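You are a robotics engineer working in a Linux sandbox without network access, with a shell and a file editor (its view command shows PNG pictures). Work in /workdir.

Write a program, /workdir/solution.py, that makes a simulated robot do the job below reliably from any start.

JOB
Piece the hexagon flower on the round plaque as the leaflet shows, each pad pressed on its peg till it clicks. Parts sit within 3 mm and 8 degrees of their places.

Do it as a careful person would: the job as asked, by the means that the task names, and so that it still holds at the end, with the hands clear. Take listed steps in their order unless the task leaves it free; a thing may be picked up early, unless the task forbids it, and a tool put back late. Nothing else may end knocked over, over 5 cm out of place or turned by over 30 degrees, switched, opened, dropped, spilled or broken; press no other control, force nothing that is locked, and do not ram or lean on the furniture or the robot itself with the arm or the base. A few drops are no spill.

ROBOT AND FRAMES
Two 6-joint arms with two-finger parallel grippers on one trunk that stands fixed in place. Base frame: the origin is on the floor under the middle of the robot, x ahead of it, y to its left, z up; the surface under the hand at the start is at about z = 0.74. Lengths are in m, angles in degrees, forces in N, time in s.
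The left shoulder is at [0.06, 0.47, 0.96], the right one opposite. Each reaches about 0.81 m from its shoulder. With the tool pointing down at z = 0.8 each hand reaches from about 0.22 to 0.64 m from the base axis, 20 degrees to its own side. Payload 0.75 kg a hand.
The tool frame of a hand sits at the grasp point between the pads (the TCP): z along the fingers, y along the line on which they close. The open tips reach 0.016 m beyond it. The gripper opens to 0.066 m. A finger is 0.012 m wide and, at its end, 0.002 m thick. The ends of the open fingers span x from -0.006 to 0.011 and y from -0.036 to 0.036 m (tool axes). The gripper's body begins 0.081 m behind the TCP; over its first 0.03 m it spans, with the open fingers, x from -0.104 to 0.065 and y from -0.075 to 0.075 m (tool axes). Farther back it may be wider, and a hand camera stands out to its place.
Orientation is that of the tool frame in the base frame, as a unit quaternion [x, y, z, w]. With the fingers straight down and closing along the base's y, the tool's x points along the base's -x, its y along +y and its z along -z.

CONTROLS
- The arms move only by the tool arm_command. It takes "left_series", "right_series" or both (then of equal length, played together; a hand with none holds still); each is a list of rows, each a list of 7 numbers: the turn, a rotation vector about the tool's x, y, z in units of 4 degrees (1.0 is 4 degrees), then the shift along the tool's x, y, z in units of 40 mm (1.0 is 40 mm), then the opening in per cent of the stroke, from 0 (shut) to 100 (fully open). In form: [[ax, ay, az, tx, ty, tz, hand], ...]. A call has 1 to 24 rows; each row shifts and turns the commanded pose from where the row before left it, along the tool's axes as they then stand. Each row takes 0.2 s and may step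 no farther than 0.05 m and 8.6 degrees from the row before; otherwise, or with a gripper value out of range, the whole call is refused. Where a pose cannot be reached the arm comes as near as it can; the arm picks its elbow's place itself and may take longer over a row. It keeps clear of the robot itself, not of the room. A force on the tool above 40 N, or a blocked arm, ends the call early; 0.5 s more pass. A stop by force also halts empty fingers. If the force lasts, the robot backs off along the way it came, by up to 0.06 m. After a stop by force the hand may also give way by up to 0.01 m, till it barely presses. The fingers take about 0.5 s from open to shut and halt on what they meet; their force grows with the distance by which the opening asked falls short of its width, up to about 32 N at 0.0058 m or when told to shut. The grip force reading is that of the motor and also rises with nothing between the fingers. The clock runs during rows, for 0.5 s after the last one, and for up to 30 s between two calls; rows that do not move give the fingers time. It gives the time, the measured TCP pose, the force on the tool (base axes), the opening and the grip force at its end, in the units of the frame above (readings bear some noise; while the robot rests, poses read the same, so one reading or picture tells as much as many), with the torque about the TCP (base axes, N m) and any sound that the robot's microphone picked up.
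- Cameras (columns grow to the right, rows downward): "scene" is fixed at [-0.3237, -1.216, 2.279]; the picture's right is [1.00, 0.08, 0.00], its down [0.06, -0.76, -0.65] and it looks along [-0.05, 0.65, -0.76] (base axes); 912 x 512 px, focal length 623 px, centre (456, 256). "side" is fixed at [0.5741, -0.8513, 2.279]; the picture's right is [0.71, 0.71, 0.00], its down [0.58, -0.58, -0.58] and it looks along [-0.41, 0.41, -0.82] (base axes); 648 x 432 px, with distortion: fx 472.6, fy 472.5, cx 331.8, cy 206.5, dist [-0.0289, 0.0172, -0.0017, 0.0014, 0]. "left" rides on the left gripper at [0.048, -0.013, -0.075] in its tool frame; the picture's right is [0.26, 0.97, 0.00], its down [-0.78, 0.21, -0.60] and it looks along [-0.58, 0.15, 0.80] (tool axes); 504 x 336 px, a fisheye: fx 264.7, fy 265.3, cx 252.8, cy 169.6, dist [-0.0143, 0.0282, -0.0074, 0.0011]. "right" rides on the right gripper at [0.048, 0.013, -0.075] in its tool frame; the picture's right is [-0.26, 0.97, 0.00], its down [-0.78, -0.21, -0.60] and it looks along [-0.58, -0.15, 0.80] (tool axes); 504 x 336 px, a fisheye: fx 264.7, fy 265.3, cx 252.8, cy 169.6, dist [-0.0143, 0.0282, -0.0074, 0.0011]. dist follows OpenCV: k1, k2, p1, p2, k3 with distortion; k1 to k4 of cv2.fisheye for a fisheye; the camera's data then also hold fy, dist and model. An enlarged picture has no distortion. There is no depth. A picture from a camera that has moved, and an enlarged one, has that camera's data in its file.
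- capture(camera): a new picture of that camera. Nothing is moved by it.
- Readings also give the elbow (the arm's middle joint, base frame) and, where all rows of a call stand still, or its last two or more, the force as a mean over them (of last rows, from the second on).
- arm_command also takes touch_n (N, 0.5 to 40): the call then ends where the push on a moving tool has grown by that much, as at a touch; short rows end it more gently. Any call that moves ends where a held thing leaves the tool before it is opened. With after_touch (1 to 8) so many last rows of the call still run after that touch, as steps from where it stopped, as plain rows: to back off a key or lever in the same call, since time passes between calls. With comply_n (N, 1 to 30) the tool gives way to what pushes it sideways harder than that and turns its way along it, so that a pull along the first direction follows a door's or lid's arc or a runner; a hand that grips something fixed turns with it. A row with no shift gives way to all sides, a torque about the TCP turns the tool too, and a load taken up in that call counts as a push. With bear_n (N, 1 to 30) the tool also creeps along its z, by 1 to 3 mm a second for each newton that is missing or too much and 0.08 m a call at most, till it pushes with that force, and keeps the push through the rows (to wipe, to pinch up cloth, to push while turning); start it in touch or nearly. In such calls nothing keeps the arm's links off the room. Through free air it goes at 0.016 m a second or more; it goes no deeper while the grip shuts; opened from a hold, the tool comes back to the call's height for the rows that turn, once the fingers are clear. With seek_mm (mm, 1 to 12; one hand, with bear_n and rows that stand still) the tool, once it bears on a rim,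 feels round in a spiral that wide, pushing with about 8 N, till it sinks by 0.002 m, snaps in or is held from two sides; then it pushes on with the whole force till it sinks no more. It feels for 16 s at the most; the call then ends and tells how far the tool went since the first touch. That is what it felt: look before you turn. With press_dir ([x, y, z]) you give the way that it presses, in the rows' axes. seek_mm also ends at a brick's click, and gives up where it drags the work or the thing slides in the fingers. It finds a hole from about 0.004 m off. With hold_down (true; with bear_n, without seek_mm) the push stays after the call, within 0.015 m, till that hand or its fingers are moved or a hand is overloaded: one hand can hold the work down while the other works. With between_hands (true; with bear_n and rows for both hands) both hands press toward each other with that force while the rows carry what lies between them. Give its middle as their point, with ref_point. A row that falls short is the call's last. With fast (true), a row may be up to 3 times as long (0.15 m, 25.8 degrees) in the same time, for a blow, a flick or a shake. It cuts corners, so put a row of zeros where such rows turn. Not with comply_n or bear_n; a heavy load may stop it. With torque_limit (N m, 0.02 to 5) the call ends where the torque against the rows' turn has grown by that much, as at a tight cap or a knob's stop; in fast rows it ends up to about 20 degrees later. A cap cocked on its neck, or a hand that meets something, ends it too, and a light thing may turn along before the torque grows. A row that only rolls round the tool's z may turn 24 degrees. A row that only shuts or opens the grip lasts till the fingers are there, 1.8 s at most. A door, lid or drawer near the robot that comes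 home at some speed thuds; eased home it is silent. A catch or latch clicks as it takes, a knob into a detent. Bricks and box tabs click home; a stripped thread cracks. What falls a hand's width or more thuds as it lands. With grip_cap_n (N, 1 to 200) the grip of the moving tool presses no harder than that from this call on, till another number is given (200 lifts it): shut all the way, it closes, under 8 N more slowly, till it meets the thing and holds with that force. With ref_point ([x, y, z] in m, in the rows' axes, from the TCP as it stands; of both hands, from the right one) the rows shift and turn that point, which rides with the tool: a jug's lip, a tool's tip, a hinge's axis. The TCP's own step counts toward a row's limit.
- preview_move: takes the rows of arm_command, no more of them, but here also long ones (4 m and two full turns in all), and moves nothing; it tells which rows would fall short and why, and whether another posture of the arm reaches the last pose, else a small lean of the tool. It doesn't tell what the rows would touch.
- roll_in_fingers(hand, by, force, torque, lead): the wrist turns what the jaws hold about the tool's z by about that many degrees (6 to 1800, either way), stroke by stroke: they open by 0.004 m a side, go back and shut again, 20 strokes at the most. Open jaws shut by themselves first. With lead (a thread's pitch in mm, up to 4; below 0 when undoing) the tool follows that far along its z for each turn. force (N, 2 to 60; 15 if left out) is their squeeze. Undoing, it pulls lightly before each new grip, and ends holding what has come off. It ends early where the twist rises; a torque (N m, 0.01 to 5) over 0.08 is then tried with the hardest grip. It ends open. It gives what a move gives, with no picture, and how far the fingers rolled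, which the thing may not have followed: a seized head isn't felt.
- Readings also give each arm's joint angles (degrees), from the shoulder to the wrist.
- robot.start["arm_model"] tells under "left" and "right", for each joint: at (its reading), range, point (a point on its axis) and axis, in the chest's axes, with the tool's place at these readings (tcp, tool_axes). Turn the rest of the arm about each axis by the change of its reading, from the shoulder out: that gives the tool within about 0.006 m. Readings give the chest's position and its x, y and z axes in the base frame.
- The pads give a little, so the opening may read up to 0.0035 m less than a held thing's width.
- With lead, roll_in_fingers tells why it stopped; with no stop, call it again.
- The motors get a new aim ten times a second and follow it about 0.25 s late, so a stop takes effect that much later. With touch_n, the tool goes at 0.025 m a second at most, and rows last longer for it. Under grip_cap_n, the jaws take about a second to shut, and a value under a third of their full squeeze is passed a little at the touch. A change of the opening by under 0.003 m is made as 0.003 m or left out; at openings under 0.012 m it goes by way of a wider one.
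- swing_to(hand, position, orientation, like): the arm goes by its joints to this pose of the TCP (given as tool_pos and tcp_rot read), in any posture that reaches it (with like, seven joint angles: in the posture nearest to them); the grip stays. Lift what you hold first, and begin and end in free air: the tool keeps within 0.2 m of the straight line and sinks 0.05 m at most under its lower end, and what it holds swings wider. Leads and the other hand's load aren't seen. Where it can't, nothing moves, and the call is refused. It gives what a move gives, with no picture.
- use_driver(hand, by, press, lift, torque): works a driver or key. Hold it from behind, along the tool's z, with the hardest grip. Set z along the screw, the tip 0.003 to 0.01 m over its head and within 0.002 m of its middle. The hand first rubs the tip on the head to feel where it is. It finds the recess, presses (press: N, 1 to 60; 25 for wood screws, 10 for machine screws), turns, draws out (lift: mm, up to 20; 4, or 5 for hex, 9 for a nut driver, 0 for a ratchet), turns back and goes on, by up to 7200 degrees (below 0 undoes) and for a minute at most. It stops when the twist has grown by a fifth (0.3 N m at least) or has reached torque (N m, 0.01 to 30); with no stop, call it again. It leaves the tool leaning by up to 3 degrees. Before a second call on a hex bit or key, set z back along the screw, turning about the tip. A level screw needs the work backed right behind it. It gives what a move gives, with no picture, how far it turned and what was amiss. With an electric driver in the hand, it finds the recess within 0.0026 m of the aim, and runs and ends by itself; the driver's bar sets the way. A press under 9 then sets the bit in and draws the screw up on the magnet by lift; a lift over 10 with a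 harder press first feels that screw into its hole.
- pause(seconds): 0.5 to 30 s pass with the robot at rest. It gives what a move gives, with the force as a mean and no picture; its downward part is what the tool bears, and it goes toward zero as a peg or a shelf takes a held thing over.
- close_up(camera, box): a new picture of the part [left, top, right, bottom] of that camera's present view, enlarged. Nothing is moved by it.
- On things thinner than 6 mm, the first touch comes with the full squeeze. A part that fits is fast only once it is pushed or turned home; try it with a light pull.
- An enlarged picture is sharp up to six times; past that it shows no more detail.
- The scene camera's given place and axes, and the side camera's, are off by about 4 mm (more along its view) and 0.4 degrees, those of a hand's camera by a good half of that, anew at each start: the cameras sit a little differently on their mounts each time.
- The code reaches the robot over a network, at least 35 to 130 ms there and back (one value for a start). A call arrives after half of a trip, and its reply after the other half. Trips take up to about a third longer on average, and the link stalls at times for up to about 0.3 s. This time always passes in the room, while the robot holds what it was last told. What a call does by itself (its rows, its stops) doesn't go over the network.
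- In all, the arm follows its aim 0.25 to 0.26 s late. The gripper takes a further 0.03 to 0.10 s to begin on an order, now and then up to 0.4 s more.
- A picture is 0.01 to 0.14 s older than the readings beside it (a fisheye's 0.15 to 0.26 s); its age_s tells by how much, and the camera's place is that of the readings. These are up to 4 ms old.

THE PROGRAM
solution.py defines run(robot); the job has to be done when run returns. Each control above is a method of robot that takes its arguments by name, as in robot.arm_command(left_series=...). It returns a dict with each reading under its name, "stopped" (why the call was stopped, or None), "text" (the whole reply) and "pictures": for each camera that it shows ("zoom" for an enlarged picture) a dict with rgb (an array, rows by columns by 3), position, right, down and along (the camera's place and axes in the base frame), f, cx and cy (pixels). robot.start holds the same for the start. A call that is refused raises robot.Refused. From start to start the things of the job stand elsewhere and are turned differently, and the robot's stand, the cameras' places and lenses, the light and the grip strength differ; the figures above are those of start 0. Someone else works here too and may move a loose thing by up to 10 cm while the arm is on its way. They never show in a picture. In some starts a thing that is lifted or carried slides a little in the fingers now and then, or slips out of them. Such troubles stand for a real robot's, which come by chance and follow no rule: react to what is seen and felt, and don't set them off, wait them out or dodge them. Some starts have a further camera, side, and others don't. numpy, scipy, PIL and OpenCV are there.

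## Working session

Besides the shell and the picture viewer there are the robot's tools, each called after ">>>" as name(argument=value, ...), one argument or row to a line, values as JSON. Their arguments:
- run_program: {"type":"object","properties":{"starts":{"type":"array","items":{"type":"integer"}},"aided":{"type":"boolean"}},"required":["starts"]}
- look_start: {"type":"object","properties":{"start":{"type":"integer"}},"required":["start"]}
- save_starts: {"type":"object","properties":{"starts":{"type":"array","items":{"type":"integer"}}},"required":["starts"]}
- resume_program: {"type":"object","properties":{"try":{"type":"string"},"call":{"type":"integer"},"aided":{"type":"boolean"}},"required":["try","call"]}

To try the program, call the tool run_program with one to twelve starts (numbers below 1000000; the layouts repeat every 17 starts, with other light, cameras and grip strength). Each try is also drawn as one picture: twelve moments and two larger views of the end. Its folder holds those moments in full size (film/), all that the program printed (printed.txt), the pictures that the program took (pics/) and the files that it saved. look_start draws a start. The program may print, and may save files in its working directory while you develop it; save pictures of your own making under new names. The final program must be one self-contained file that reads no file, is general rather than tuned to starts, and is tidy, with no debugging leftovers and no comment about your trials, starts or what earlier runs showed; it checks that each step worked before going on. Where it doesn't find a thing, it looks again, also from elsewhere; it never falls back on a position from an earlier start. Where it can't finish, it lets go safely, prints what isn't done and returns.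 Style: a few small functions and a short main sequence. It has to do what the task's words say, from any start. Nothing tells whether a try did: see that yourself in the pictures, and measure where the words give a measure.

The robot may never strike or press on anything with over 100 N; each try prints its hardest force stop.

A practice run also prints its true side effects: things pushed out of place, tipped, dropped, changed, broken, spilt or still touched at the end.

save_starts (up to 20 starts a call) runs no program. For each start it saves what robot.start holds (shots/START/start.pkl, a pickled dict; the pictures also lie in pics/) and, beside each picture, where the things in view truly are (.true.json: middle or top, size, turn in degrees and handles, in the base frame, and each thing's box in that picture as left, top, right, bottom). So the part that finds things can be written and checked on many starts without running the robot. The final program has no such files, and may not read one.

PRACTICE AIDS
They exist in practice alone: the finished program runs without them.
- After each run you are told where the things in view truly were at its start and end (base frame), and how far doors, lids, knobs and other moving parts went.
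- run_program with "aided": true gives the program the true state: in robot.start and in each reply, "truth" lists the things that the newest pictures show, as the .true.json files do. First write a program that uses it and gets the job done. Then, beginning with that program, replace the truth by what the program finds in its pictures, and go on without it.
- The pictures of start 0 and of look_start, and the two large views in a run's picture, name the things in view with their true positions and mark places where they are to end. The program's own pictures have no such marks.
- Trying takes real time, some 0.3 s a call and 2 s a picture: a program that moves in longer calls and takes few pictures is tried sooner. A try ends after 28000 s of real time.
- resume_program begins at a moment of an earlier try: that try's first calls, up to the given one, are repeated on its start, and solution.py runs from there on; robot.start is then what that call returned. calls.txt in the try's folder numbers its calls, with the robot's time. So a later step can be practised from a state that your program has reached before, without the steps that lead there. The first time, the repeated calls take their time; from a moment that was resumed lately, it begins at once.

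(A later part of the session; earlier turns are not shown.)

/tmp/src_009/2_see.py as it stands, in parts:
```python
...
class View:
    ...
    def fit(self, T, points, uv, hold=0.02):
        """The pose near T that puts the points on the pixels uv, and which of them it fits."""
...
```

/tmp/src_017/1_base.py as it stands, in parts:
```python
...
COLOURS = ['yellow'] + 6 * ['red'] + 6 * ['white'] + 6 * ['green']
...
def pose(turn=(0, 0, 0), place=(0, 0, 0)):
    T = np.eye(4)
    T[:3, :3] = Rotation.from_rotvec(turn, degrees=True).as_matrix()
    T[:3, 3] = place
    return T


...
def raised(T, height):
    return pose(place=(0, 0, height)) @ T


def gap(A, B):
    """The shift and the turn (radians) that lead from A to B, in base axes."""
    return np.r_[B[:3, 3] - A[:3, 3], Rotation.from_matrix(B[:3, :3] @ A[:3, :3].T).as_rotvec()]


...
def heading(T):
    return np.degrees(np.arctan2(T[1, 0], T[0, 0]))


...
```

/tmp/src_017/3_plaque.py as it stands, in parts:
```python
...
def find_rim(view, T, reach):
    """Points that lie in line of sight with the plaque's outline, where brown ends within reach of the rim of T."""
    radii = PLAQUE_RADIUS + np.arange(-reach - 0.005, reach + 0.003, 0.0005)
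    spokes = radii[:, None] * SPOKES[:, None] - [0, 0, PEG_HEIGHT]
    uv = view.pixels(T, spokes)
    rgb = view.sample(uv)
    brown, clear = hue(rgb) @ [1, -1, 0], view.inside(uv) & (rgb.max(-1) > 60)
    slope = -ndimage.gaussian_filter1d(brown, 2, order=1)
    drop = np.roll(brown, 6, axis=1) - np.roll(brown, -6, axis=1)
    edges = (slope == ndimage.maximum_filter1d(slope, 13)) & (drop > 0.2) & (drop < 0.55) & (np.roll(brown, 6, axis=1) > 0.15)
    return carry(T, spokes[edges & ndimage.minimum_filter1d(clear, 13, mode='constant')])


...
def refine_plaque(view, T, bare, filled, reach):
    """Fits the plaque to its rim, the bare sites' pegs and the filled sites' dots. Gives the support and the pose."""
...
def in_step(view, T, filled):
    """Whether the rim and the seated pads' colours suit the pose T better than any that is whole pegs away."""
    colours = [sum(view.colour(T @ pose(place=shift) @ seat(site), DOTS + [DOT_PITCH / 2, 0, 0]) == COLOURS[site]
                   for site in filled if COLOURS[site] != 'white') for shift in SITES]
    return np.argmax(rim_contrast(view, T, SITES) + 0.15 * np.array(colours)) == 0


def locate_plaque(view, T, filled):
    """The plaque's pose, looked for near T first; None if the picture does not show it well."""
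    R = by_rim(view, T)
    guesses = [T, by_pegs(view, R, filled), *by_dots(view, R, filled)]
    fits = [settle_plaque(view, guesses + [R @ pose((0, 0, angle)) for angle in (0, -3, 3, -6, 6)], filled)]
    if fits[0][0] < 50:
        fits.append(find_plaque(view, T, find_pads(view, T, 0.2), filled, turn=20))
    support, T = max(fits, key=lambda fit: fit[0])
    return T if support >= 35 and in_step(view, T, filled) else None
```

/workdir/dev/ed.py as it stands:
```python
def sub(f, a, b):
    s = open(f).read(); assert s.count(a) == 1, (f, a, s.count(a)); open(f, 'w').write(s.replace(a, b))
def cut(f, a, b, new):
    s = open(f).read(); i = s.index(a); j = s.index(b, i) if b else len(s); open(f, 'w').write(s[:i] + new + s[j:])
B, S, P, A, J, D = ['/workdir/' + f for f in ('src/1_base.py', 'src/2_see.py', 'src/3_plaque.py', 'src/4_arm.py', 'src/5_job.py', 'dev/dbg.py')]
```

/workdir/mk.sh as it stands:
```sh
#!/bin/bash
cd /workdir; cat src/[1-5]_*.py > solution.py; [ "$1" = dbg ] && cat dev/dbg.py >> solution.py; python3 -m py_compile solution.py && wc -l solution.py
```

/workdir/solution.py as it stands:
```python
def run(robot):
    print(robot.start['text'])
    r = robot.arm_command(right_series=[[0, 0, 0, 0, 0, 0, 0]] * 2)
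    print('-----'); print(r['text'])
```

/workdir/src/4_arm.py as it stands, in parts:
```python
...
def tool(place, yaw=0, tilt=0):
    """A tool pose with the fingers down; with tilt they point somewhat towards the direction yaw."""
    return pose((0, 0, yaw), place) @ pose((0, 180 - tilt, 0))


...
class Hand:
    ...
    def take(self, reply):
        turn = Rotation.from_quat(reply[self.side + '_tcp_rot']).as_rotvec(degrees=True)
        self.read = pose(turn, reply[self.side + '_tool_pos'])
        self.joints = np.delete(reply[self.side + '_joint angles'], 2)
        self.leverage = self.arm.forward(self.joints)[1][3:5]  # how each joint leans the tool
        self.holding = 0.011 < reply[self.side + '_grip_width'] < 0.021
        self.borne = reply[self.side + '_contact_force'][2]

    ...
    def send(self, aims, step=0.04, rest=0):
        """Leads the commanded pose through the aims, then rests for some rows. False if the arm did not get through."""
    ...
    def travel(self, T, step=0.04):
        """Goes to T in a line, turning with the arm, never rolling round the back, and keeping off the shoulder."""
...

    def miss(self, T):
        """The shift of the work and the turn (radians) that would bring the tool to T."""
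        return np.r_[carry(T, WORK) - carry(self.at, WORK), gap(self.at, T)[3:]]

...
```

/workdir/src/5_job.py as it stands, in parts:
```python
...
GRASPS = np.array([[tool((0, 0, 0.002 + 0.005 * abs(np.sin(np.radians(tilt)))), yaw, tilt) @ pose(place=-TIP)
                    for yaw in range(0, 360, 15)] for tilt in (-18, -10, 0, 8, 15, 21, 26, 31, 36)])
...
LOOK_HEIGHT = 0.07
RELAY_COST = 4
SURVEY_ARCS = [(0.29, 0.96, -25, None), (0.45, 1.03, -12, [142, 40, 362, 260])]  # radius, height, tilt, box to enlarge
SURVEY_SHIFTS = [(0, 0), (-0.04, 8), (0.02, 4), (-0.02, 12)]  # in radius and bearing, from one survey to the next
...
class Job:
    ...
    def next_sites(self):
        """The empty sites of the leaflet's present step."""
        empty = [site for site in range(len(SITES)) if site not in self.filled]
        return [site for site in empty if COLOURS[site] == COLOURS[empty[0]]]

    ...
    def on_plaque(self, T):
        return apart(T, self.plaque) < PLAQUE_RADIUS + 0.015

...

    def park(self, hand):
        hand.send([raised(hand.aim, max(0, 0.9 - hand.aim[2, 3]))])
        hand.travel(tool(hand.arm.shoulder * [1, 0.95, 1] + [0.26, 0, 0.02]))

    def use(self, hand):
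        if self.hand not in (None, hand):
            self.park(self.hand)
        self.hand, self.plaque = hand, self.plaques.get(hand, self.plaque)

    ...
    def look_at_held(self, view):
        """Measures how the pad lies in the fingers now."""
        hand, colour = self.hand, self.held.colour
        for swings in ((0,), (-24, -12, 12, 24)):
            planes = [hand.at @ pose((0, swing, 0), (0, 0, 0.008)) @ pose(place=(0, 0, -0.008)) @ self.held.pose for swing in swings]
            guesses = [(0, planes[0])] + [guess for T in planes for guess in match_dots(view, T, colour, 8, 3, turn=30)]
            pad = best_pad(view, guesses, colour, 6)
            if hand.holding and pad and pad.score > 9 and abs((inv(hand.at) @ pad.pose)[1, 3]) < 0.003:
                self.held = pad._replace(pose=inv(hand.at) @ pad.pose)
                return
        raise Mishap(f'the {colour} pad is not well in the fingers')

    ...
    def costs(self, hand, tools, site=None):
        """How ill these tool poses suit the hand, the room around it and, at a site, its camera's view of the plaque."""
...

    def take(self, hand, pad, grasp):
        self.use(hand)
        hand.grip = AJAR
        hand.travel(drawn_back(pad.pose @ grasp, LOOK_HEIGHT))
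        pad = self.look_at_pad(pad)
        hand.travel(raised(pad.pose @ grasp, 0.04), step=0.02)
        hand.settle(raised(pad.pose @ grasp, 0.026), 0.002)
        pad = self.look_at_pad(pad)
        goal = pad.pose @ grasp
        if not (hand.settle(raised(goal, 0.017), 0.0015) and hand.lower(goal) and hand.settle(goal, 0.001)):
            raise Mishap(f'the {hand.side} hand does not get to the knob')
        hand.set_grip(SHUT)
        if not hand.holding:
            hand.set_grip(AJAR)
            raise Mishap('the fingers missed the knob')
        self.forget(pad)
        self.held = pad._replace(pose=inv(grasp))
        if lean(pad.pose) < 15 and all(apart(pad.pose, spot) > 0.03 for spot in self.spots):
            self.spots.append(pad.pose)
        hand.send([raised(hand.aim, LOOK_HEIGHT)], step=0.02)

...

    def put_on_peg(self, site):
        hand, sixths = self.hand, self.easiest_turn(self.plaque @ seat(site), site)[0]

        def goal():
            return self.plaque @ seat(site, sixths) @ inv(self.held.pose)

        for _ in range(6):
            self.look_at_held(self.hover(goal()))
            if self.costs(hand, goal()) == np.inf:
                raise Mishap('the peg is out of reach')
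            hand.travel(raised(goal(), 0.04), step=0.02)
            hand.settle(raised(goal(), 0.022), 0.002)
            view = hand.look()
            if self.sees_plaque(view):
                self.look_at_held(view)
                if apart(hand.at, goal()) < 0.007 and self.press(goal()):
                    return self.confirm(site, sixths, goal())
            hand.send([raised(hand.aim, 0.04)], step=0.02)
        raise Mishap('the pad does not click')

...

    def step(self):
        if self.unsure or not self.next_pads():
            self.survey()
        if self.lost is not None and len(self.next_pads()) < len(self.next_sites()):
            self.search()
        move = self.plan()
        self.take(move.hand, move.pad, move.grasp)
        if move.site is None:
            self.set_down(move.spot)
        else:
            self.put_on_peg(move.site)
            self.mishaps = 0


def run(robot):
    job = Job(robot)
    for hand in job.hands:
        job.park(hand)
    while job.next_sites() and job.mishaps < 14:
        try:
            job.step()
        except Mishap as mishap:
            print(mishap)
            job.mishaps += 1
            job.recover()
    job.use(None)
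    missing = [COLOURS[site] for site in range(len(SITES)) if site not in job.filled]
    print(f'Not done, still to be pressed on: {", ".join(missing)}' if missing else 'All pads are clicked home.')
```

```bash
cd /workdir; export OMP_NUM_THREADS=1 OPENBLAS_NUM_THREADS=1
python3 - <<'EOF'
exec(open('/workdir/dev/ed.py').read())
sub(P, '''    """The plaque's pose, looked for near T first; None if the picture does not show it well."""''',
       '''    """The plaque's pose, looked for near T first; None if the picture shows too little. Less will do to bear out T."""''')
sub(P, """    support, T = max(fits, key=lambda fit: fit[0])
    return T if support >= 35 and in_step(view, T, filled) else None
""", """    support, found = max(fits, key=lambda fit: fit[0])
    unmoved = norm(gap(T, found)[:3]) < 0.002 and abs(heading(inv(T) @ found)) < 1
    return found if support >= (18 if unmoved else 35) and in_step(view, found, filled) else None
""")
EOF
./mk.sh; awk 'length > 120 {print FILENAME": "FNR": "length": "$0}' src/*.py
python3 - <<'EOF'
import ast, re, collections
s = open('/workdir/solution.py').read(); t = ast.parse(s)
names = [n.name for n in ast.walk(t) if isinstance(n, (ast.FunctionDef, ast.ClassDef))] + [x.id for n in t.body if isinstance(n, ast.Assign) for tg in n.targets for x in ast.walk(tg) if isinstance(x, ast.Name)]
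names += [a.asname or a.name for n in t.body if isinstance(n, (ast.Import, ast.ImportFrom)) for a in n.names]
print([n for n in names if len(re.findall(r'\b%s\b' % n, s)) < 2])
print(sorted(((n.end_lineno - n.lineno + 1, n.name) for n in ast.walk(t) if isinstance(n, ast.FunctionDef)), reverse=True)[:12])
EOF
```

```text
1039 solution.py
src/2_see.py: 15: 121:         bent = angle * np.polyval([*lens['dist'][::-1], 1], angle ** 2) if 'dist' in lens else np.tan(angle.clip(0, 1.5))
src/2_see.py: 16: 122:         return X[..., :2] * (bent / radius)[..., None] * [lens['f'], lens.get('fy', lens['f'])] + [lens['cx'], lens['cy']]
src/3_plaque.py: 45: 126:     edges = (slope == ndimage.maximum_filter1d(slope, 13)) & (drop > 0.2) & (drop < 0.55) & (np.roll(brown, 6, axis=1) > 0.15)
src/3_plaque.py: 85: 121:     best = max((refine_plaque(view, T, bare, filled, 0.003) for T in guesses), key=lambda fit: fit[0], default=(0, None))
src/5_job.py: 41: 125:         return sorted((pad for pad in self.pads if pad.colour == COLOURS[sites[0]]), key=lambda pad: -pad.score)[:len(sites)]
src/5_job.py: 88: 122:         self.plaques = {sight.hand: sight.plaque for sight in clear if abs(heading(inv(self.plaque) @ sight.plaque)) < 15}
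src/5_job.py: 109: 121:         plaque = locate_plaque(view, self.plaque, self.filled) if any(self.on_plaque(pad.pose) for pad in pads) else None
src/5_job.py: 166: 133:             planes = [hand.at @ pose((0, swing, 0), (0, 0, 0.008)) @ pose(place=(0, 0, -0.008)) @ self.held.pose for swing in swings]
src/5_job.py: 177: 121:         """How ill these tool poses suit the hand, the room around it and, at a site, its camera's view of the plaque."""
src/5_job.py: 191: 123:             cost = self.costs(hand, pad.pose @ GRASPS) + np.tile(put, 6) + self.mishaps * np.random.rand(*GRASPS.shape[:2])
['run']
[(22, 'send'), (21, 'find_peg'), (20, 'take'), (20, 'awkwardness'), (19, 'survey'), (19, 'put_on_peg'), (19, 'fit_mount'), (18, 'look_at_pad'), (17, 'plan'), (17, 'find_dots'), (16, 'find_pads'), (15, 'travel')]
```

```bash
cd /workdir; export OMP_NUM_THREADS=1 OPENBLAS_NUM_THREADS=1
python3 - <<'EOF'
exec(open('/workdir/dev/ed.py').read())
sub(S, """        bent = angle * np.polyval([*lens['dist'][::-1], 1], angle ** 2) if 'dist' in lens else np.tan(angle.clip(0, 1.5))
        return X[..., :2] * (bent / radius)[..., None] * [lens['f'], lens.get('fy', lens['f'])] + [lens['cx'], lens['cy']]
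""", """        if 'dist' in lens:
            bent = angle * np.polyval([*lens['dist'][::-1], 1], angle ** 2)
        else:
            bent = np.tan(angle.clip(0, 1.5))
        focal, centre = [lens['f'], lens.get('fy', lens['f'])], [lens['cx'], lens['cy']]
        return X[..., :2] * (bent / radius)[..., None] * focal + centre
""")
sub(P, """    drop = np.roll(brown, 6, axis=1) - np.roll(brown, -6, axis=1)
    edges = (slope == ndimage.maximum_filter1d(slope, 13)) & (drop > 0.2) & (drop < 0.55) & (np.roll(brown, 6, axis=1) > 0.15)
""", """    inner = np.roll(brown, 6, axis=1)
    drop = inner - np.roll(brown, -6, axis=1)
    edges = (slope == ndimage.maximum_filter1d(slope, 13)) & (drop > 0.2) & (drop < 0.55) & (inner > 0.15)
""")
sub(P, """    best = max((refine_plaque(view, T, bare, filled, 0.003) for T in guesses), key=lambda fit: fit[0], default=(0, None))
""", """    fits = [refine_plaque(view, T, bare, filled, 0.003) for T in guesses]
    best = max(fits, key=lambda fit: fit[0], default=(0, None))
""")
sub(J, """        return sorted((pad for pad in self.pads if pad.colour == COLOURS[sites[0]]), key=lambda pad: -pad.score)[:len(sites)]
""", """        pads = [pad for pad in self.pads if pad.colour == COLOURS[sites[0]]]
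        return sorted(pads, key=lambda pad: -pad.score)[:len(sites)]
""")
sub(J, """        self.plaques = {sight.hand: sight.plaque for sight in clear if abs(heading(inv(self.plaque) @ sight.plaque)) < 15}
""", """        self.plaques = {sight.hand: sight.plaque for sight in clear
                        if abs(heading(inv(self.plaque) @ sight.plaque)) < 15}
""")
sub(J, """        plaque = locate_plaque(view, self.plaque, self.filled) if any(self.on_plaque(pad.pose) for pad in pads) else None
""", """        needed = any(self.on_plaque(pad.pose) for pad in pads)
        plaque = locate_plaque(view, self.plaque, self.filled) if needed else None
""")
sub(J, """        hand, colour = self.hand, self.held.colour
        for swings in ((0,), (-24, -12, 12, 24)):
            planes = [hand.at @ pose((0, swing, 0), (0, 0, 0.008)) @ pose(place=(0, 0, -0.008)) @ self.held.pose for swing in swings]
""", """        hand, colour, pivot = self.hand, self.held.colour, pose(place=(0, 0, 0.008))
        for swings in ((0,), (-24, -12, 12, 24)):
            planes = [hand.at @ pivot @ pose((0, swing, 0)) @ inv(pivot) @ self.held.pose for swing in swings]
""")
sub(J, '''"""How ill these tool poses suit the hand, the room around it and, at a site, its camera's view of the plaque."""''',
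       '''"""How ill these tool poses suit the hand, the room around it and, at a site, its view of the plaque."""''')
sub(J, """            cost = self.costs(hand, pad.pose @ GRASPS) + np.tile(put, 6) + self.mishaps * np.random.rand(*GRASPS.shape[:2])
""", """            chance = self.mishaps * np.random.rand(*GRASPS.shape[:2])
            cost = self.costs(hand, pad.pose @ GRASPS) + np.tile(put, 6) + chance
""")
sub(J, """    def park(self, hand):
        hand.send([raised(hand.aim, max(0, 0.9 - hand.aim[2, 3]))])
        hand.travel(tool(hand.arm.shoulder * [1, 0.95, 1] + [0.26, 0, 0.02]))

    def use(self, hand):
        if self.hand not in (None, hand):
            self.park(self.hand)
""", """    def use(self, hand):
        if self.hand not in (None, hand):
            self.hand.park()
""")
sub(A, """    def miss(self, T):
""", '''    def park(self):
        """Goes up and back to the arm's own side."""
        for height in (0.9, 0.95, 1):
            self.send([raised(self.aim, max(0, height - self.aim[2, 3]))])
            try:
                return self.travel(tool(self.arm.shoulder * [1, 0.95, 1] + [0.26, 0, 0.02]))
            except Mishap as mishap:
                print(mishap)

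    def miss(self, T):
''')
sub(J, """        job.park(hand)
    while job.next_sites() and job.mishaps < 14:
        try:
            job.step()
        except Mishap as mishap:
""", """        hand.park()
    while job.next_sites() and job.mishaps < PATIENCE:
        try:
            job.step()
        except (Mishap, robot.Refused) as mishap:
""")
sub(J, "RELAY_COST = 4\n", "RELAY_COST = 4  # of laying a pad down on the way and taking it anew\nPATIENCE = 14  # so many mishaps in a row end the job\n")
sub(J, """    def take(self, hand, pad, grasp):
""", '''    def take(self, hand, pad, grasp):
        """Takes the pad by its knob and lifts it, with two looks on the way down."""
''')
sub(J, """    def put_on_peg(self, site):
""", '''    def put_on_peg(self, site):
        """Lines the held pad up with the site's peg by sight and presses it home, in several goes if need be."""
''')
sub(J, """    def step(self):
""", '''    def step(self):
        """Brings one pad onto its peg, or to a spot from where that can be done."""
''')
EOF
./mk.sh dbg; awk 'length > 120 {print FILENAME": "FNR": "length": "$0}' src/*.py; grep -n "park" src/*.py dev/dbg.py; rm -rf /tmp/src_021; cp -r src /tmp/src_021
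```

```text
1130 solution.py
src/4_arm.py:166:    def park(self):
src/5_job.py:54:            self.hand.park()
src/5_job.py:340:        hand.park()
```

>>> run_program(
  starts=[100,101,102,103,104,105,106,107,108,109,110,111],
)

```text
start 100: the program ran to its end; ended at 1327 s after 963 calls; force stops 0; side effects: none; picture: runs/021_start100/film.png
truly, at the start (base frame, m): round plaque middle [0.393, 0.083, 0.751], turned -91.0 degrees; hexagon pad middle [0.291, 0.329, 0.761], turned -91.0 degrees; hexagon pad middle [0.349, -0.134, 0.761], turned -80.0 degrees; hexagon pad middle [0.497, 0.477, 0.761], turned 79.0 degrees; hexagon pad middle [0.273, -0.148, 0.761], turned -80.0 degrees; hexagon pad middle [0.457, -0.194, 0.761], turned -77.0 degrees; hexagon pad middle [0.37, 0.476, 0.761], turned -91.0 degrees; hexagon pad middle [0.479, 0.4, 0.761], turned -16.0 degrees; hexagon pad middle [0.561, 0.29, 0.759], turned -126.0 degrees; hexagon pad middle [0.292, 0.403, 0.761], turned -91.0 degrees; hexagon pad middle [0.375, -0.28, 0.761], turned -80.0 degrees; hexagon pad middle [0.293, 0.477, 0.761], turned -91.0 degrees; hexagon pad middle [0.473, -0.27, 0.761], turned -134.0 degrees; hexagon pad middle [0.286, -0.221, 0.761], turned -80.0 degrees; hexagon pad middle [0.533, -0.132, 0.761], turned -12.0 degrees; hexagon pad middle [0.466, 0.3, 0.761], turned -145.0 degrees
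truly, at the end (base frame, m): round plaque middle [0.39, 0.084, 0.751], turned -90.0 degrees; hexagon pad middle [0.39, 0.084, 0.769], turned -90.0 degrees; hexagon pad middle [0.39, 0.036, 0.769], turned -92.0 degrees; hexagon pad middle [0.431, 0.059, 0.769], turned 29.0 degrees; hexagon pad middle [0.349, 0.108, 0.769], turned -151.0 degrees; hexagon pad middle [0.348, 0.06, 0.769], turned -31.0 degrees; hexagon pad middle [0.39, 0.132, 0.769], turned -90.0 degrees; hexagon pad middle [0.432, 0.107, 0.769], turned -31.0 degrees; hexagon pad middle [0.432, 0.155, 0.769], turned -90.0 degrees; hexagon pad middle [0.307, 0.132, 0.769], turned 149.0 degrees; hexagon pad middle [0.473, 0.083, 0.769], turned -28.0 degrees; hexagon pad middle [0.391, 0.18, 0.769], turned -90.0 degrees; hexagon pad middle [0.307, 0.084, 0.769], turned -90.0 degrees; hexagon pad middle [0.389, -0.012, 0.769], turned -151.0 degrees; hexagon pad middle [0.431, 0.011, 0.769], turned 29.0 degrees; hexagon pad middle [0.473, 0.035, 0.769], turned -151.0 degrees
a red pad is not where it was
All pads are clicked home.
{'press': 19, 'fail': 0, 'stops': 0, 'relays': 1, 'sag': 25, 'sup': 86} pics 140 real 2716

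start 101: the program ran to its end; ended at 1329 s after 975 calls; force stops 0; side effects: none; picture: runs/021_start101/film.png
truly, at the start (base frame, m): round plaque middle [0.455, 0.029, 0.751], turned -92.0 degrees; hexagon pad middle [0.337, 0.258, 0.761], turned -92.0 degrees; hexagon pad middle [0.431, -0.179, 0.761], turned -94.0 degrees; hexagon pad middle [0.542, 0.417, 0.761], turned 80.0 degrees; hexagon pad middle [0.33, -0.179, 0.761], turned 2.0 degrees; hexagon pad middle [0.581, -0.278, 0.761], turned 104.0 degrees; hexagon pad middle [0.42, 0.402, 0.761], turned -92.0 degrees; hexagon pad middle [0.525, 0.323, 0.761], turned 79.0 degrees; hexagon pad middle [0.612, 0.277, 0.759], turned -66.0 degrees; hexagon pad middle [0.34, 0.332, 0.761], turned -92.0 degrees; hexagon pad middle [0.42, -0.327, 0.761], turned -94.0 degrees; hexagon pad middle [0.343, 0.406, 0.761], turned -92.0 degrees; hexagon pad middle [0.509, -0.352, 0.761], turned -131.0 degrees; hexagon pad middle [0.349, -0.247, 0.761], turned -94.0 degrees; hexagon pad middle [0.508, -0.185, 0.761], turned -94.0 degrees; hexagon pad middle [0.5, 0.224, 0.761], turned -12.0 degrees
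truly, at the end (base frame, m): round plaque middle [0.452, 0.028, 0.751], turned -91.0 degrees; hexagon pad middle [0.452, 0.028, 0.769], turned -91.0 degrees; hexagon pad middle [0.451, -0.02, 0.769], turned -92.0 degrees; hexagon pad middle [0.495, 0.051, 0.769], turned 29.0 degrees; hexagon pad middle [0.41, 0.005, 0.769], turned 28.0 degrees; hexagon pad middle [0.493, 0.003, 0.769], turned 149.0 degrees; hexagon pad middle [0.411, 0.053, 0.769], turned 149.0 degrees; hexagon pad middle [0.454, 0.076, 0.769], turned 90.0 degrees; hexagon pad middle [0.536, 0.026, 0.769], turned -91.0 degrees; hexagon pad middle [0.455, 0.124, 0.769], turned -91.0 degrees; hexagon pad middle [0.369, 0.03, 0.769], turned -31.0 degrees; hexagon pad middle [0.37, 0.078, 0.769], turned 149.0 degrees; hexagon pad middle [0.413, 0.101, 0.769], turned -151.0 degrees; hexagon pad middle [0.45, -0.068, 0.769], turned -152.0 degrees; hexagon pad middle [0.492, -0.045, 0.769], turned -92.0 degrees; hexagon pad middle [0.537, 0.074, 0.769], turned -31.0 degrees
All pads are clicked home.
{'press': 22, 'fail': 3, 'stops': 0, 'relays': 0, 'sag': 21, 'sup': 162} pics 124 real 2668

start 102: the program ran to its end; ended at 1143 s after 916 calls; force stops 0; side effects: none; picture: runs/021_start102/film.png
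truly, at the start (base frame, m): round plaque middle [0.359, 0.126, 0.751], turned -86.0 degrees; hexagon pad middle [0.224, 0.347, 0.761], turned -85.0 degrees; hexagon pad middle [0.322, -0.082, 0.761], turned -87.0 degrees; hexagon pad middle [0.399, 0.522, 0.761], turned -139.0 degrees; hexagon pad middle [0.22, -0.08, 0.761], turned -140.0 degrees; hexagon pad middle [0.456, -0.141, 0.761], turned 107.0 degrees; hexagon pad middle [0.283, 0.526, 0.761], turned -21.0 degrees; hexagon pad middle [0.371, 0.433, 0.761], turned -85.0 degrees; hexagon pad middle [0.481, 0.393, 0.761], turned 169.0 degrees; hexagon pad middle [0.218, 0.421, 0.761], turned -85.0 degrees; hexagon pad middle [0.329, -0.229, 0.761], turned -87.0 degrees; hexagon pad middle [0.212, 0.495, 0.761], turned -85.0 degrees; hexagon pad middle [0.497, -0.239, 0.761], turned -98.0 degrees; hexagon pad middle [0.249, -0.159, 0.761], turned -87.0 degrees; hexagon pad middle [0.487, -0.06, 0.761], turned 95.0 degrees; hexagon pad middle [0.407, 0.322, 0.76], turned -108.0 degrees
truly, at the end (base frame, m): round plaque middle [0.358, 0.124, 0.751], turned -88.0 degrees; hexagon pad middle [0.358, 0.124, 0.769], turned -147.0 degrees; hexagon pad middle [0.36, 0.076, 0.769], turned -88.0 degrees; hexagon pad middle [0.315, 0.146, 0.769], turned 93.0 degrees; hexagon pad middle [0.398, 0.15, 0.769], turned 153.0 degrees; hexagon pad middle [0.317, 0.099, 0.769], turned 153.0 degrees; hexagon pad middle [0.4, 0.102, 0.769], turned -87.0 degrees; hexagon pad middle [0.355, 0.172, 0.769], turned -88.0 degrees; hexagon pad middle [0.313, 0.194, 0.769], turned -148.0 degrees; hexagon pad middle [0.353, 0.22, 0.769], turned -84.0 degrees; hexagon pad middle [0.441, 0.128, 0.769], turned -88.0 degrees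; hexagon pad middle [0.272, 0.169, 0.769], turned 154.0 degrees; hexagon pad middle [0.274, 0.121, 0.769], turned -28.0 degrees; hexagon pad middle [0.362, 0.028, 0.769], turned 153.0 degrees; hexagon pad middle [0.402, 0.054, 0.769], turned 92.0 degrees; hexagon pad middle [0.443, 0.08, 0.769], turned -87.0 degrees
the left hand does not get to the knob
All pads are clicked home.
{'press': 20, 'fail': 1, 'stops': 0, 'relays': 1, 'sag': 26, 'sup': 109} pics 123 real 2377

start 103: the program ran to its end; ended at 1339 s after 1083 calls; force stops 0; side effects: none; picture: runs/021_start103/film.png
truly, at the start (base frame, m): round plaque middle [0.376, 0.159, 0.751], turned -92.0 degrees; hexagon pad middle [0.289, 0.359, 0.761], turned -88.0 degrees; hexagon pad middle [0.361, -0.076, 0.761], turned -92.0 degrees; hexagon pad middle [0.463, 0.526, 0.761], turned 146.0 degrees; hexagon pad middle [0.268, -0.043, 0.761], turned -106.0 degrees; hexagon pad middle [0.435, -0.152, 0.761], turned -92.0 degrees; hexagon pad middle [0.36, 0.51, 0.761], turned -88.0 degrees; hexagon pad middle [0.479, 0.434, 0.761], turned 94.0 degrees; hexagon pad middle [0.573, 0.383, 0.757], turned -3.0 degrees; hexagon pad middle [0.286, 0.433, 0.761], turned -88.0 degrees; hexagon pad middle [0.528, -0.241, 0.761], turned -69.0 degrees; hexagon pad middle [0.255, 0.537, 0.761], turned -9.0 degrees; hexagon pad middle [0.433, -0.226, 0.761], turned -92.0 degrees; hexagon pad middle [0.26, -0.195, 0.761], turned -49.0 degrees; hexagon pad middle [0.51, -0.104, 0.761], turned -7.0 degrees; hexagon pad middle [0.443, 0.365, 0.761], turned -88.0 degrees
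truly, at the end (base frame, m): round plaque middle [0.373, 0.161, 0.751], turned -91.0 degrees; hexagon pad middle [0.373, 0.161, 0.769], turned -90.0 degrees; hexagon pad middle [0.414, 0.136, 0.769], turned -92.0 degrees; hexagon pad middle [0.372, 0.113, 0.769], turned 90.0 degrees; hexagon pad middle [0.415, 0.184, 0.769], turned -90.0 degrees; hexagon pad middle [0.332, 0.185, 0.769], turned -90.0 degrees; hexagon pad middle [0.374, 0.209, 0.769], turned -90.0 degrees; hexagon pad middle [0.331, 0.137, 0.769], turned 29.0 degrees; hexagon pad middle [0.332, 0.233, 0.769], turned 148.0 degrees; hexagon pad middle [0.371, 0.065, 0.769], turned -151.0 degrees; hexagon pad middle [0.413, 0.088, 0.769], turned -31.0 degrees; hexagon pad middle [0.29, 0.21, 0.769], turned -151.0 degrees; hexagon pad middle [0.29, 0.162, 0.769], turned -91.0 degrees; hexagon pad middle [0.455, 0.111, 0.769], turned -31.0 degrees; hexagon pad middle [0.33, 0.089, 0.769], turned 30.0 degrees; hexagon pad middle [0.289, 0.114, 0.769], turned -151.0 degrees
All pads are clicked home.
{'press': 20, 'fail': 1, 'stops': 0, 'relays': 6, 'sag': 26, 'sup': 124} pics 136 real 2563

start 104: the program ran to its end; ended at 1341 s after 944 calls; force stops 0; side effects: none; picture: runs/021_start104/film.png
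truly, at the start (base frame, m): round plaque middle [0.385, 0.125, 0.751], turned -91.0 degrees; hexagon pad middle [0.224, 0.381, 0.761], turned -98.0 degrees; hexagon pad middle [0.311, -0.076, 0.761], turned -90.0 degrees; hexagon pad middle [0.465, 0.529, 0.761], turned 121.0 degrees; hexagon pad middle [0.234, -0.076, 0.761], turned -90.0 degrees; hexagon pad middle [0.4, -0.134, 0.761], turned 166.0 degrees; hexagon pad middle [0.344, 0.52, 0.761], turned -112.0 degrees; hexagon pad middle [0.387, 0.433, 0.761], turned -98.0 degrees; hexagon pad middle [0.492, 0.307, 0.758], turned -132.0 degrees; hexagon pad middle [0.235, 0.454, 0.761], turned -98.0 degrees; hexagon pad middle [0.311, -0.224, 0.761], turned -90.0 degrees; hexagon pad middle [0.245, 0.528, 0.761], turned -98.0 degrees; hexagon pad middle [0.431, -0.246, 0.761], turned 77.0 degrees; hexagon pad middle [0.234, -0.15, 0.761], turned -90.0 degrees; hexagon pad middle [0.488, -0.107, 0.761], turned 0.0 degrees; hexagon pad middle [0.397, 0.323, 0.761], turned 148.0 degrees
truly, at the end (base frame, m): round plaque middle [0.384, 0.126, 0.751], turned -91.0 degrees; hexagon pad middle [0.384, 0.126, 0.769], turned -151.0 degrees; hexagon pad middle [0.425, 0.102, 0.769], turned -91.0 degrees; hexagon pad middle [0.342, 0.103, 0.769], turned 29.0 degrees; hexagon pad middle [0.384, 0.174, 0.769], turned 89.0 degrees; hexagon pad middle [0.383, 0.078, 0.769], turned -151.0 degrees; hexagon pad middle [0.426, 0.15, 0.769], turned -151.0 degrees; hexagon pad middle [0.343, 0.151, 0.769], turned 150.0 degrees; hexagon pad middle [0.467, 0.125, 0.769], turned -151.0 degrees; hexagon pad middle [0.301, 0.176, 0.769], turned 150.0 degrees; hexagon pad middle [0.426, 0.198, 0.769], turned -31.0 degrees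; hexagon pad middle [0.385, 0.222, 0.769], turned -90.0 degrees; hexagon pad middle [0.424, 0.054, 0.769], turned 29.0 degrees; hexagon pad middle [0.382, 0.03, 0.769], turned 88.0 degrees; hexagon pad middle [0.301, 0.128, 0.769], turned 29.0 degrees; hexagon pad middle [0.466, 0.077, 0.769], turned 149.0 degrees
a white pad is not where it was
All pads are clicked home.
{'press': 19, 'fail': 0, 'stops': 0, 'relays': 1, 'sag': 23, 'sup': 248} pics 140 real 2698

start 105: the program ran to its end; ended at 1242 s after 925 calls; force stops 0; side effects: none; picture: runs/021_start105/film.png
truly, at the start (base frame, m): round plaque middle [0.452, -0.017, 0.751], turned 5.0 degrees; hexagon pad middle [0.285, 0.206, 0.761], turned -90.0 degrees; hexagon pad middle [0.361, -0.226, 0.761], turned -90.0 degrees; hexagon pad middle [0.439, 0.354, 0.761], turned -90.0 degrees; hexagon pad middle [0.261, -0.215, 0.761], turned 128.0 degrees; hexagon pad middle [0.438, -0.3, 0.761], turned -90.0 degrees; hexagon pad middle [0.361, 0.372, 0.761], turned 99.0 degrees; hexagon pad middle [0.439, 0.28, 0.761], turned -90.0 degrees; hexagon pad middle [0.563, 0.174, 0.758], turned -26.0 degrees; hexagon pad middle [0.285, 0.28, 0.761], turned -90.0 degrees; hexagon pad middle [0.346, -0.409, 0.761], turned 66.0 degrees; hexagon pad middle [0.285, 0.354, 0.761], turned -90.0 degrees; hexagon pad middle [0.475, -0.4, 0.761], turned -22.0 degrees; hexagon pad middle [0.284, -0.3, 0.761], turned -90.0 degrees; hexagon pad middle [0.518, -0.245, 0.761], turned 146.0 degrees; hexagon pad middle [0.439, 0.206, 0.761], turned -90.0 degrees
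truly, at the end (base frame, m): round plaque middle [0.451, -0.017, 0.751], turned 6.0 degrees; hexagon pad middle [0.451, -0.017, 0.769], turned 6.0 degrees; hexagon pad middle [0.479, -0.056, 0.769], turned -54.0 degrees; hexagon pad middle [0.404, -0.022, 0.769], turned -175.0 degrees; hexagon pad middle [0.431, -0.061, 0.769], turned 65.0 degrees; hexagon pad middle [0.499, -0.012, 0.769], turned -115.0 degrees; hexagon pad middle [0.423, 0.022, 0.769], turned -54.0 degrees; hexagon pad middle [0.471, 0.027, 0.769], turned -114.0 degrees; hexagon pad middle [0.519, 0.031, 0.769], turned -54.0 degrees; hexagon pad middle [0.396, 0.061, 0.769], turned 5.0 degrees; hexagon pad middle [0.459, -0.1, 0.769], turned 66.0 degrees; hexagon pad middle [0.356, -0.026, 0.769], turned -115.0 degrees; hexagon pad middle [0.376, 0.018, 0.769], turned 65.0 degrees; hexagon pad middle [0.412, -0.104, 0.769], turned -174.0 degrees; hexagon pad middle [0.527, -0.051, 0.769], turned -174.0 degrees; hexagon pad middle [0.547, -0.008, 0.769], turned 5.0 degrees
a red pad is not where it was
All pads are clicked home.
{'press': 19, 'fail': 0, 'stops': 0, 'relays': 0, 'sag': 20, 'sup': 147} pics 136 real 2524

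start 106: the program ran to its end; ended at 1293 s after 962 calls; force stops 0; side effects: none; picture: runs/021_start106/film.png
truly, at the start (base frame, m): round plaque middle [0.426, 0.03, 0.751], turned 85.0 degrees; hexagon pad middle [0.331, 0.265, 0.761], turned -95.0 degrees; hexagon pad middle [0.411, -0.176, 0.761], turned -90.0 degrees; hexagon pad middle [0.522, 0.4, 0.761], turned 140.0 degrees; hexagon pad middle [0.318, -0.17, 0.761], turned 127.0 degrees; hexagon pad middle [0.563, -0.263, 0.761], turned 149.0 degrees; hexagon pad middle [0.42, 0.406, 0.761], turned -95.0 degrees; hexagon pad middle [0.491, 0.327, 0.761], turned -95.0 degrees; hexagon pad middle [0.611, 0.277, 0.758], turned -116.0 degrees; hexagon pad middle [0.337, 0.339, 0.761], turned -95.0 degrees; hexagon pad middle [0.411, -0.324, 0.761], turned -90.0 degrees; hexagon pad middle [0.335, 0.438, 0.761], turned 116.0 degrees; hexagon pad middle [0.506, -0.358, 0.761], turned -119.0 degrees; hexagon pad middle [0.313, -0.257, 0.761], turned 17.0 degrees; hexagon pad middle [0.548, -0.177, 0.761], turned 69.0 degrees; hexagon pad middle [0.509, 0.241, 0.761], turned -53.0 degrees
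truly, at the end (base frame, m): round plaque middle [0.421, 0.032, 0.751], turned 87.0 degrees; hexagon pad middle [0.421, 0.032, 0.769], turned -93.0 degrees; hexagon pad middle [0.379, 0.01, 0.769], turned -32.0 degrees; hexagon pad middle [0.464, 0.053, 0.769], turned 87.0 degrees; hexagon pad middle [0.419, -0.016, 0.769], turned 86.0 degrees; hexagon pad middle [0.462, 0.005, 0.769], turned 146.0 degrees; hexagon pad middle [0.424, 0.08, 0.769], turned -93.0 degrees; hexagon pad middle [0.381, 0.058, 0.769], turned 147.0 degrees; hexagon pad middle [0.504, 0.027, 0.769], turned -154.0 degrees; hexagon pad middle [0.341, 0.084, 0.769], turned 147.0 degrees; hexagon pad middle [0.459, -0.042, 0.769], turned -94.0 degrees; hexagon pad middle [0.336, -0.012, 0.769], turned 27.0 degrees; hexagon pad middle [0.338, 0.036, 0.769], turned -34.0 degrees; hexagon pad middle [0.416, -0.064, 0.769], turned -33.0 degrees; hexagon pad middle [0.384, 0.106, 0.769], turned 88.0 degrees; hexagon pad middle [0.507, 0.075, 0.769], turned -93.0 degrees
All pads are clicked home.
{'press': 22, 'fail': 3, 'stops': 0, 'relays': 0, 'sag': 20, 'sup': 136} pics 124 real 2654

start 107: the program ran to its end; ended at 1181 s after 914 calls; force stops 0; side effects: none; picture: runs/021_start107/film.png
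truly, at the start (base frame, m): round plaque middle [0.334, 0.055, 0.751], turned 7.0 degrees; hexagon pad middle [0.233, 0.265, 0.761], turned -92.0 degrees; hexagon pad middle [0.311, -0.176, 0.761], turned -90.0 degrees; hexagon pad middle [0.451, 0.438, 0.761], turned -140.0 degrees; hexagon pad middle [0.233, -0.149, 0.761], turned -3.0 degrees; hexagon pad middle [0.477, -0.289, 0.761], turned 52.0 degrees; hexagon pad middle [0.308, 0.397, 0.761], turned 93.0 degrees; hexagon pad middle [0.389, 0.334, 0.761], turned -92.0 degrees; hexagon pad middle [0.492, 0.293, 0.761], turned -9.0 degrees; hexagon pad middle [0.235, 0.338, 0.761], turned -92.0 degrees; hexagon pad middle [0.311, -0.324, 0.761], turned -90.0 degrees; hexagon pad middle [0.233, 0.421, 0.761], turned -38.0 degrees; hexagon pad middle [0.388, -0.324, 0.761], turned -90.0 degrees; hexagon pad middle [0.21, -0.241, 0.761], turned -78.0 degrees; hexagon pad middle [0.404, -0.207, 0.761], turned 156.0 degrees; hexagon pad middle [0.387, 0.26, 0.761], turned -92.0 degrees
truly, at the end (base frame, m): round plaque middle [0.332, 0.053, 0.751], turned 9.0 degrees; hexagon pad middle [0.332, 0.053, 0.769], turned -111.0 degrees; hexagon pad middle [0.362, 0.015, 0.769], turned -112.0 degrees; hexagon pad middle [0.301, 0.09, 0.769], turned 69.0 degrees; hexagon pad middle [0.314, 0.008, 0.769], turned -51.0 degrees; hexagon pad middle [0.284, 0.045, 0.769], turned 129.0 degrees; hexagon pad middle [0.349, 0.097, 0.769], turned 70.0 degrees; hexagon pad middle [0.379, 0.06, 0.769], turned -111.0 degrees; hexagon pad middle [0.396, 0.105, 0.769], turned 9.0 degrees; hexagon pad middle [0.271, 0.127, 0.769], turned 131.0 degrees; hexagon pad middle [0.267, 0.0, 0.769], turned 9.0 degrees; hexagon pad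 middle [0.366, 0.142, 0.769], turned -51.0 degrees; hexagon pad middle [0.254, 0.082, 0.769], turned -52.0 degrees; hexagon pad middle [0.297, -0.037, 0.769], turned -111.0 degrees; hexagon pad middle [0.409, 0.023, 0.769], turned -172.0 degrees; hexagon pad middle [0.426, 0.068, 0.769], turned -110.0 degrees
All pads are clicked home.
{'press': 22, 'fail': 3, 'stops': 0, 'relays': 0, 'sag': 19, 'sup': 207} pics 124 real 2461

start 108: the program ran to its end; ended at 1180 s after 937 calls; force stops 0; side effects: none; picture: runs/021_start108/film.png
truly, at the start (base frame, m): round plaque middle [0.463, 0.042, 0.751], turned -94.0 degrees; hexagon pad middle [0.335, 0.256, 0.761], turned -90.0 degrees; hexagon pad middle [0.409, -0.178, 0.761], turned -89.0 degrees; hexagon pad middle [0.518, 0.406, 0.761], turned 139.0 degrees; hexagon pad middle [0.313, -0.156, 0.761], turned 2.0 degrees; hexagon pad middle [0.552, -0.252, 0.761], turned -74.0 degrees; hexagon pad middle [0.412, 0.404, 0.761], turned -90.0 degrees; hexagon pad middle [0.589, 0.432, 0.761], turned 0.0 degrees; hexagon pad middle [0.595, 0.241, 0.761], turned 179.0 degrees; hexagon pad middle [0.335, 0.33, 0.761], turned -90.0 degrees; hexagon pad middle [0.412, -0.326, 0.761], turned -89.0 degrees; hexagon pad middle [0.335, 0.404, 0.761], turned -90.0 degrees; hexagon pad middle [0.551, -0.356, 0.761], turned -177.0 degrees; hexagon pad middle [0.321, -0.255, 0.761], turned 7.0 degrees; hexagon pad middle [0.498, -0.152, 0.761], turned 129.0 degrees; hexagon pad middle [0.496, 0.221, 0.761], turned 95.0 degrees
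truly, at the end (base frame, m): round plaque middle [0.46, 0.04, 0.751], turned -94.0 degrees; hexagon pad middle [0.46, 0.04, 0.769], turned -93.0 degrees; hexagon pad middle [0.457, -0.008, 0.769], turned -94.0 degrees; hexagon pad middle [0.463, 0.088, 0.769], turned 146.0 degrees; hexagon pad middle [0.417, 0.019, 0.769], turned 26.0 degrees; hexagon pad middle [0.5, 0.014, 0.769], turned -35.0 degrees; hexagon pad middle [0.42, 0.067, 0.769], turned 147.0 degrees; hexagon pad middle [0.503, 0.062, 0.769], turned -33.0 degrees; hexagon pad middle [0.506, 0.11, 0.769], turned -153.0 degrees; hexagon pad middle [0.466, 0.136, 0.769], turned -33.0 degrees; hexagon pad middle [0.543, 0.035, 0.769], turned -34.0 degrees; hexagon pad middle [0.38, 0.093, 0.769], turned 146.0 degrees; hexagon pad middle [0.497, -0.034, 0.769], turned -154.0 degrees; hexagon pad middle [0.454, -0.056, 0.769], turned -34.0 degrees; hexagon pad middle [0.377, 0.045, 0.769], turned 146.0 degrees; hexagon pad middle [0.546, 0.083, 0.769], turned 87.0 degrees
All pads are clicked home.
{'press': 20, 'fail': 1, 'stops': 0, 'relays': 1, 'sag': 23, 'sup': 188} pics 121 real 2425

start 109: the program ran to its end; ended at 1259 s after 993 calls; force stops 0; side effects: none; picture: runs/021_start109/film.png
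truly, at the start (base frame, m): round plaque middle [0.38, 0.177, 0.751], turned -89.0 degrees; hexagon pad middle [0.237, 0.376, 0.761], turned -42.0 degrees; hexagon pad middle [0.318, -0.019, 0.761], turned -90.0 degrees; hexagon pad middle [0.389, 0.554, 0.761], turned -90.0 degrees; hexagon pad middle [0.241, -0.019, 0.761], turned -90.0 degrees; hexagon pad middle [0.482, -0.113, 0.761], turned -157.0 degrees; hexagon pad middle [0.312, 0.554, 0.761], turned -90.0 degrees; hexagon pad middle [0.479, 0.57, 0.761], turned 121.0 degrees; hexagon pad middle [0.515, 0.437, 0.758], turned -123.0 degrees; hexagon pad middle [0.23, 0.461, 0.761], turned -104.0 degrees; hexagon pad middle [0.317, -0.167, 0.761], turned -90.0 degrees; hexagon pad middle [0.235, 0.554, 0.761], turned -90.0 degrees; hexagon pad middle [0.43, -0.196, 0.761], turned -119.0 degrees; hexagon pad middle [0.24, -0.093, 0.761], turned -90.0 degrees; hexagon pad middle [0.395, -0.019, 0.761], turned -90.0 degrees; hexagon pad middle [0.389, 0.406, 0.761], turned -90.0 degrees
truly, at the end (base frame, m): round plaque middle [0.379, 0.179, 0.751], turned -89.0 degrees; hexagon pad middle [0.379, 0.179, 0.769], turned -89.0 degrees; hexagon pad middle [0.378, 0.227, 0.769], turned -29.0 degrees; hexagon pad middle [0.38, 0.131, 0.769], turned -149.0 degrees; hexagon pad middle [0.42, 0.204, 0.769], turned -89.0 degrees; hexagon pad middle [0.338, 0.154, 0.769], turned -150.0 degrees; hexagon pad middle [0.421, 0.156, 0.769], turned -149.0 degrees; hexagon pad middle [0.337, 0.202, 0.769], turned -29.0 degrees; hexagon pad middle [0.462, 0.18, 0.769], turned 151.0 degrees; hexagon pad middle [0.295, 0.226, 0.769], turned 152.0 degrees; hexagon pad middle [0.419, 0.252, 0.769], turned -28.0 degrees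; hexagon pad middle [0.461, 0.228, 0.769], turned -149.0 degrees; hexagon pad middle [0.296, 0.178, 0.769], turned 151.0 degrees; hexagon pad middle [0.378, 0.275, 0.769], turned -149.0 degrees; hexagon pad middle [0.422, 0.108, 0.769], turned -89.0 degrees; hexagon pad middle [0.296, 0.13, 0.769], turned -149.0 degrees
All pads are clicked home.
{'press': 20, 'fail': 1, 'stops': 0, 'relays': 4, 'sag': 27, 'sup': 211} pics 130 real 2509

start 110: the program ran to its end; ended at 1316 s after 946 calls; force stops 0; side effects: none; picture: runs/021_start110/film.png
truly, at the start (base frame, m): round plaque middle [0.387, 0.005, 0.751], turned -179.0 degrees; hexagon pad middle [0.221, 0.2, 0.761], turned -89.0 degrees; hexagon pad middle [0.314, -0.226, 0.761], turned -90.0 degrees; hexagon pad middle [0.474, 0.362, 0.761], turned 43.0 degrees; hexagon pad middle [0.237, -0.226, 0.761], turned -90.0 degrees; hexagon pad middle [0.47, -0.342, 0.761], turned -108.0 degrees; hexagon pad middle [0.323, 0.345, 0.761], turned -177.0 degrees; hexagon pad middle [0.401, 0.299, 0.761], turned 170.0 degrees; hexagon pad middle [0.51, 0.244, 0.757], turned 93.0 degrees; hexagon pad middle [0.22, 0.274, 0.761], turned -89.0 degrees; hexagon pad middle [0.313, -0.374, 0.761], turned -90.0 degrees; hexagon pad middle [0.241, 0.374, 0.761], turned -9.0 degrees; hexagon pad middle [0.39, -0.375, 0.761], turned -90.0 degrees; hexagon pad middle [0.236, -0.3, 0.761], turned -90.0 degrees; hexagon pad middle [0.435, -0.197, 0.761], turned -93.0 degrees; hexagon pad middle [0.375, 0.202, 0.761], turned -89.0 degrees
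truly, at the end (base frame, m): round plaque middle [0.384, 0.004, 0.751], turned -180.0 degrees; hexagon pad middle [0.384, 0.004, 0.769], turned 121.0 degrees; hexagon pad middle [0.361, -0.038, 0.769], turned -179.0 degrees; hexagon pad middle [0.36, 0.045, 0.769], turned 60.0 degrees; hexagon pad middle [0.336, 0.004, 0.769], turned 0.0 degrees; hexagon pad middle [0.409, -0.037, 0.769], turned -120.0 degrees; hexagon pad middle [0.408, 0.046, 0.769], turned -179.0 degrees; hexagon pad middle [0.432, 0.004, 0.769], turned 121.0 degrees; hexagon pad middle [0.456, 0.046, 0.769], turned 60.0 degrees; hexagon pad middle [0.336, 0.087, 0.769], turned -60.0 degrees; hexagon pad middle [0.385, -0.079, 0.769], turned -119.0 degrees; hexagon pad middle [0.432, 0.087, 0.769], turned 0.0 degrees; hexagon pad middle [0.312, 0.045, 0.769], turned -60.0 degrees; hexagon pad middle [0.337, -0.079, 0.769], turned -119.0 degrees; hexagon pad middle [0.457, -0.037, 0.769], turned -59.0 degrees; hexagon pad middle [0.48, 0.005, 0.769], turned -60.0 degrees
a white pad is not where it was
All pads are clicked home.
{'press': 20, 'fail': 1, 'stops': 0, 'relays': 0, 'sag': 22, 'sup': 139} pics 140 real 2753

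start 111: the program ran to its end; ended at 1242 s after 1041 calls; force stops 0; side effects: none; picture: runs/021_start111/film.png
truly, at the start (base frame, m): round plaque middle [0.397, 0.154, 0.751], turned -92.0 degrees; hexagon pad middle [0.285, 0.356, 0.761], turned -90.0 degrees; hexagon pad middle [0.367, -0.071, 0.761], turned -89.0 degrees; hexagon pad middle [0.432, 0.524, 0.761], turned -90.0 degrees; hexagon pad middle [0.29, -0.073, 0.761], turned -89.0 degrees; hexagon pad middle [0.532, -0.135, 0.761], turned 120.0 degrees; hexagon pad middle [0.355, 0.448, 0.761], turned 82.0 degrees; hexagon pad middle [0.439, 0.43, 0.761], turned -90.0 degrees; hexagon pad middle [0.533, 0.344, 0.761], turned -29.0 degrees; hexagon pad middle [0.285, 0.43, 0.761], turned -90.0 degrees; hexagon pad middle [0.37, -0.219, 0.761], turned -89.0 degrees; hexagon pad middle [0.285, 0.504, 0.761], turned -90.0 degrees; hexagon pad middle [0.505, -0.243, 0.761], turned 162.0 degrees; hexagon pad middle [0.265, -0.179, 0.761], turned 104.0 degrees; hexagon pad middle [0.478, -0.058, 0.761], turned 166.0 degrees; hexagon pad middle [0.539, 0.529, 0.761], turned 30.0 degrees
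truly, at the end (base frame, m): round plaque middle [0.396, 0.156, 0.751], turned -92.0 degrees; hexagon pad middle [0.396, 0.156, 0.769], turned -93.0 degrees; hexagon pad middle [0.437, 0.13, 0.769], turned -92.0 degrees; hexagon pad middle [0.439, 0.178, 0.769], turned -153.0 degrees; hexagon pad middle [0.354, 0.133, 0.769], turned -94.0 degrees; hexagon pad middle [0.394, 0.108, 0.769], turned 147.0 degrees; hexagon pad middle [0.398, 0.203, 0.769], turned 87.0 degrees; hexagon pad middle [0.356, 0.181, 0.769], turned 147.0 degrees; hexagon pad middle [0.313, 0.159, 0.769], turned -92.0 degrees; hexagon pad middle [0.315, 0.207, 0.769], turned 147.0 degrees; hexagon pad middle [0.435, 0.082, 0.769], turned -93.0 degrees; hexagon pad middle [0.4, 0.251, 0.769], turned -92.0 degrees; hexagon pad middle [0.479, 0.152, 0.769], turned -92.0 degrees; hexagon pad middle [0.392, 0.06, 0.769], turned 87.0 degrees; hexagon pad middle [0.352, 0.085, 0.769], turned -152.0 degrees; hexagon pad middle [0.481, 0.2, 0.769], turned -33.0 degrees
All pads are clicked home.
{'press': 19, 'fail': 0, 'stops': 0, 'relays': 5, 'sag': 24, 'sup': 165} pics 130 real 2470
```

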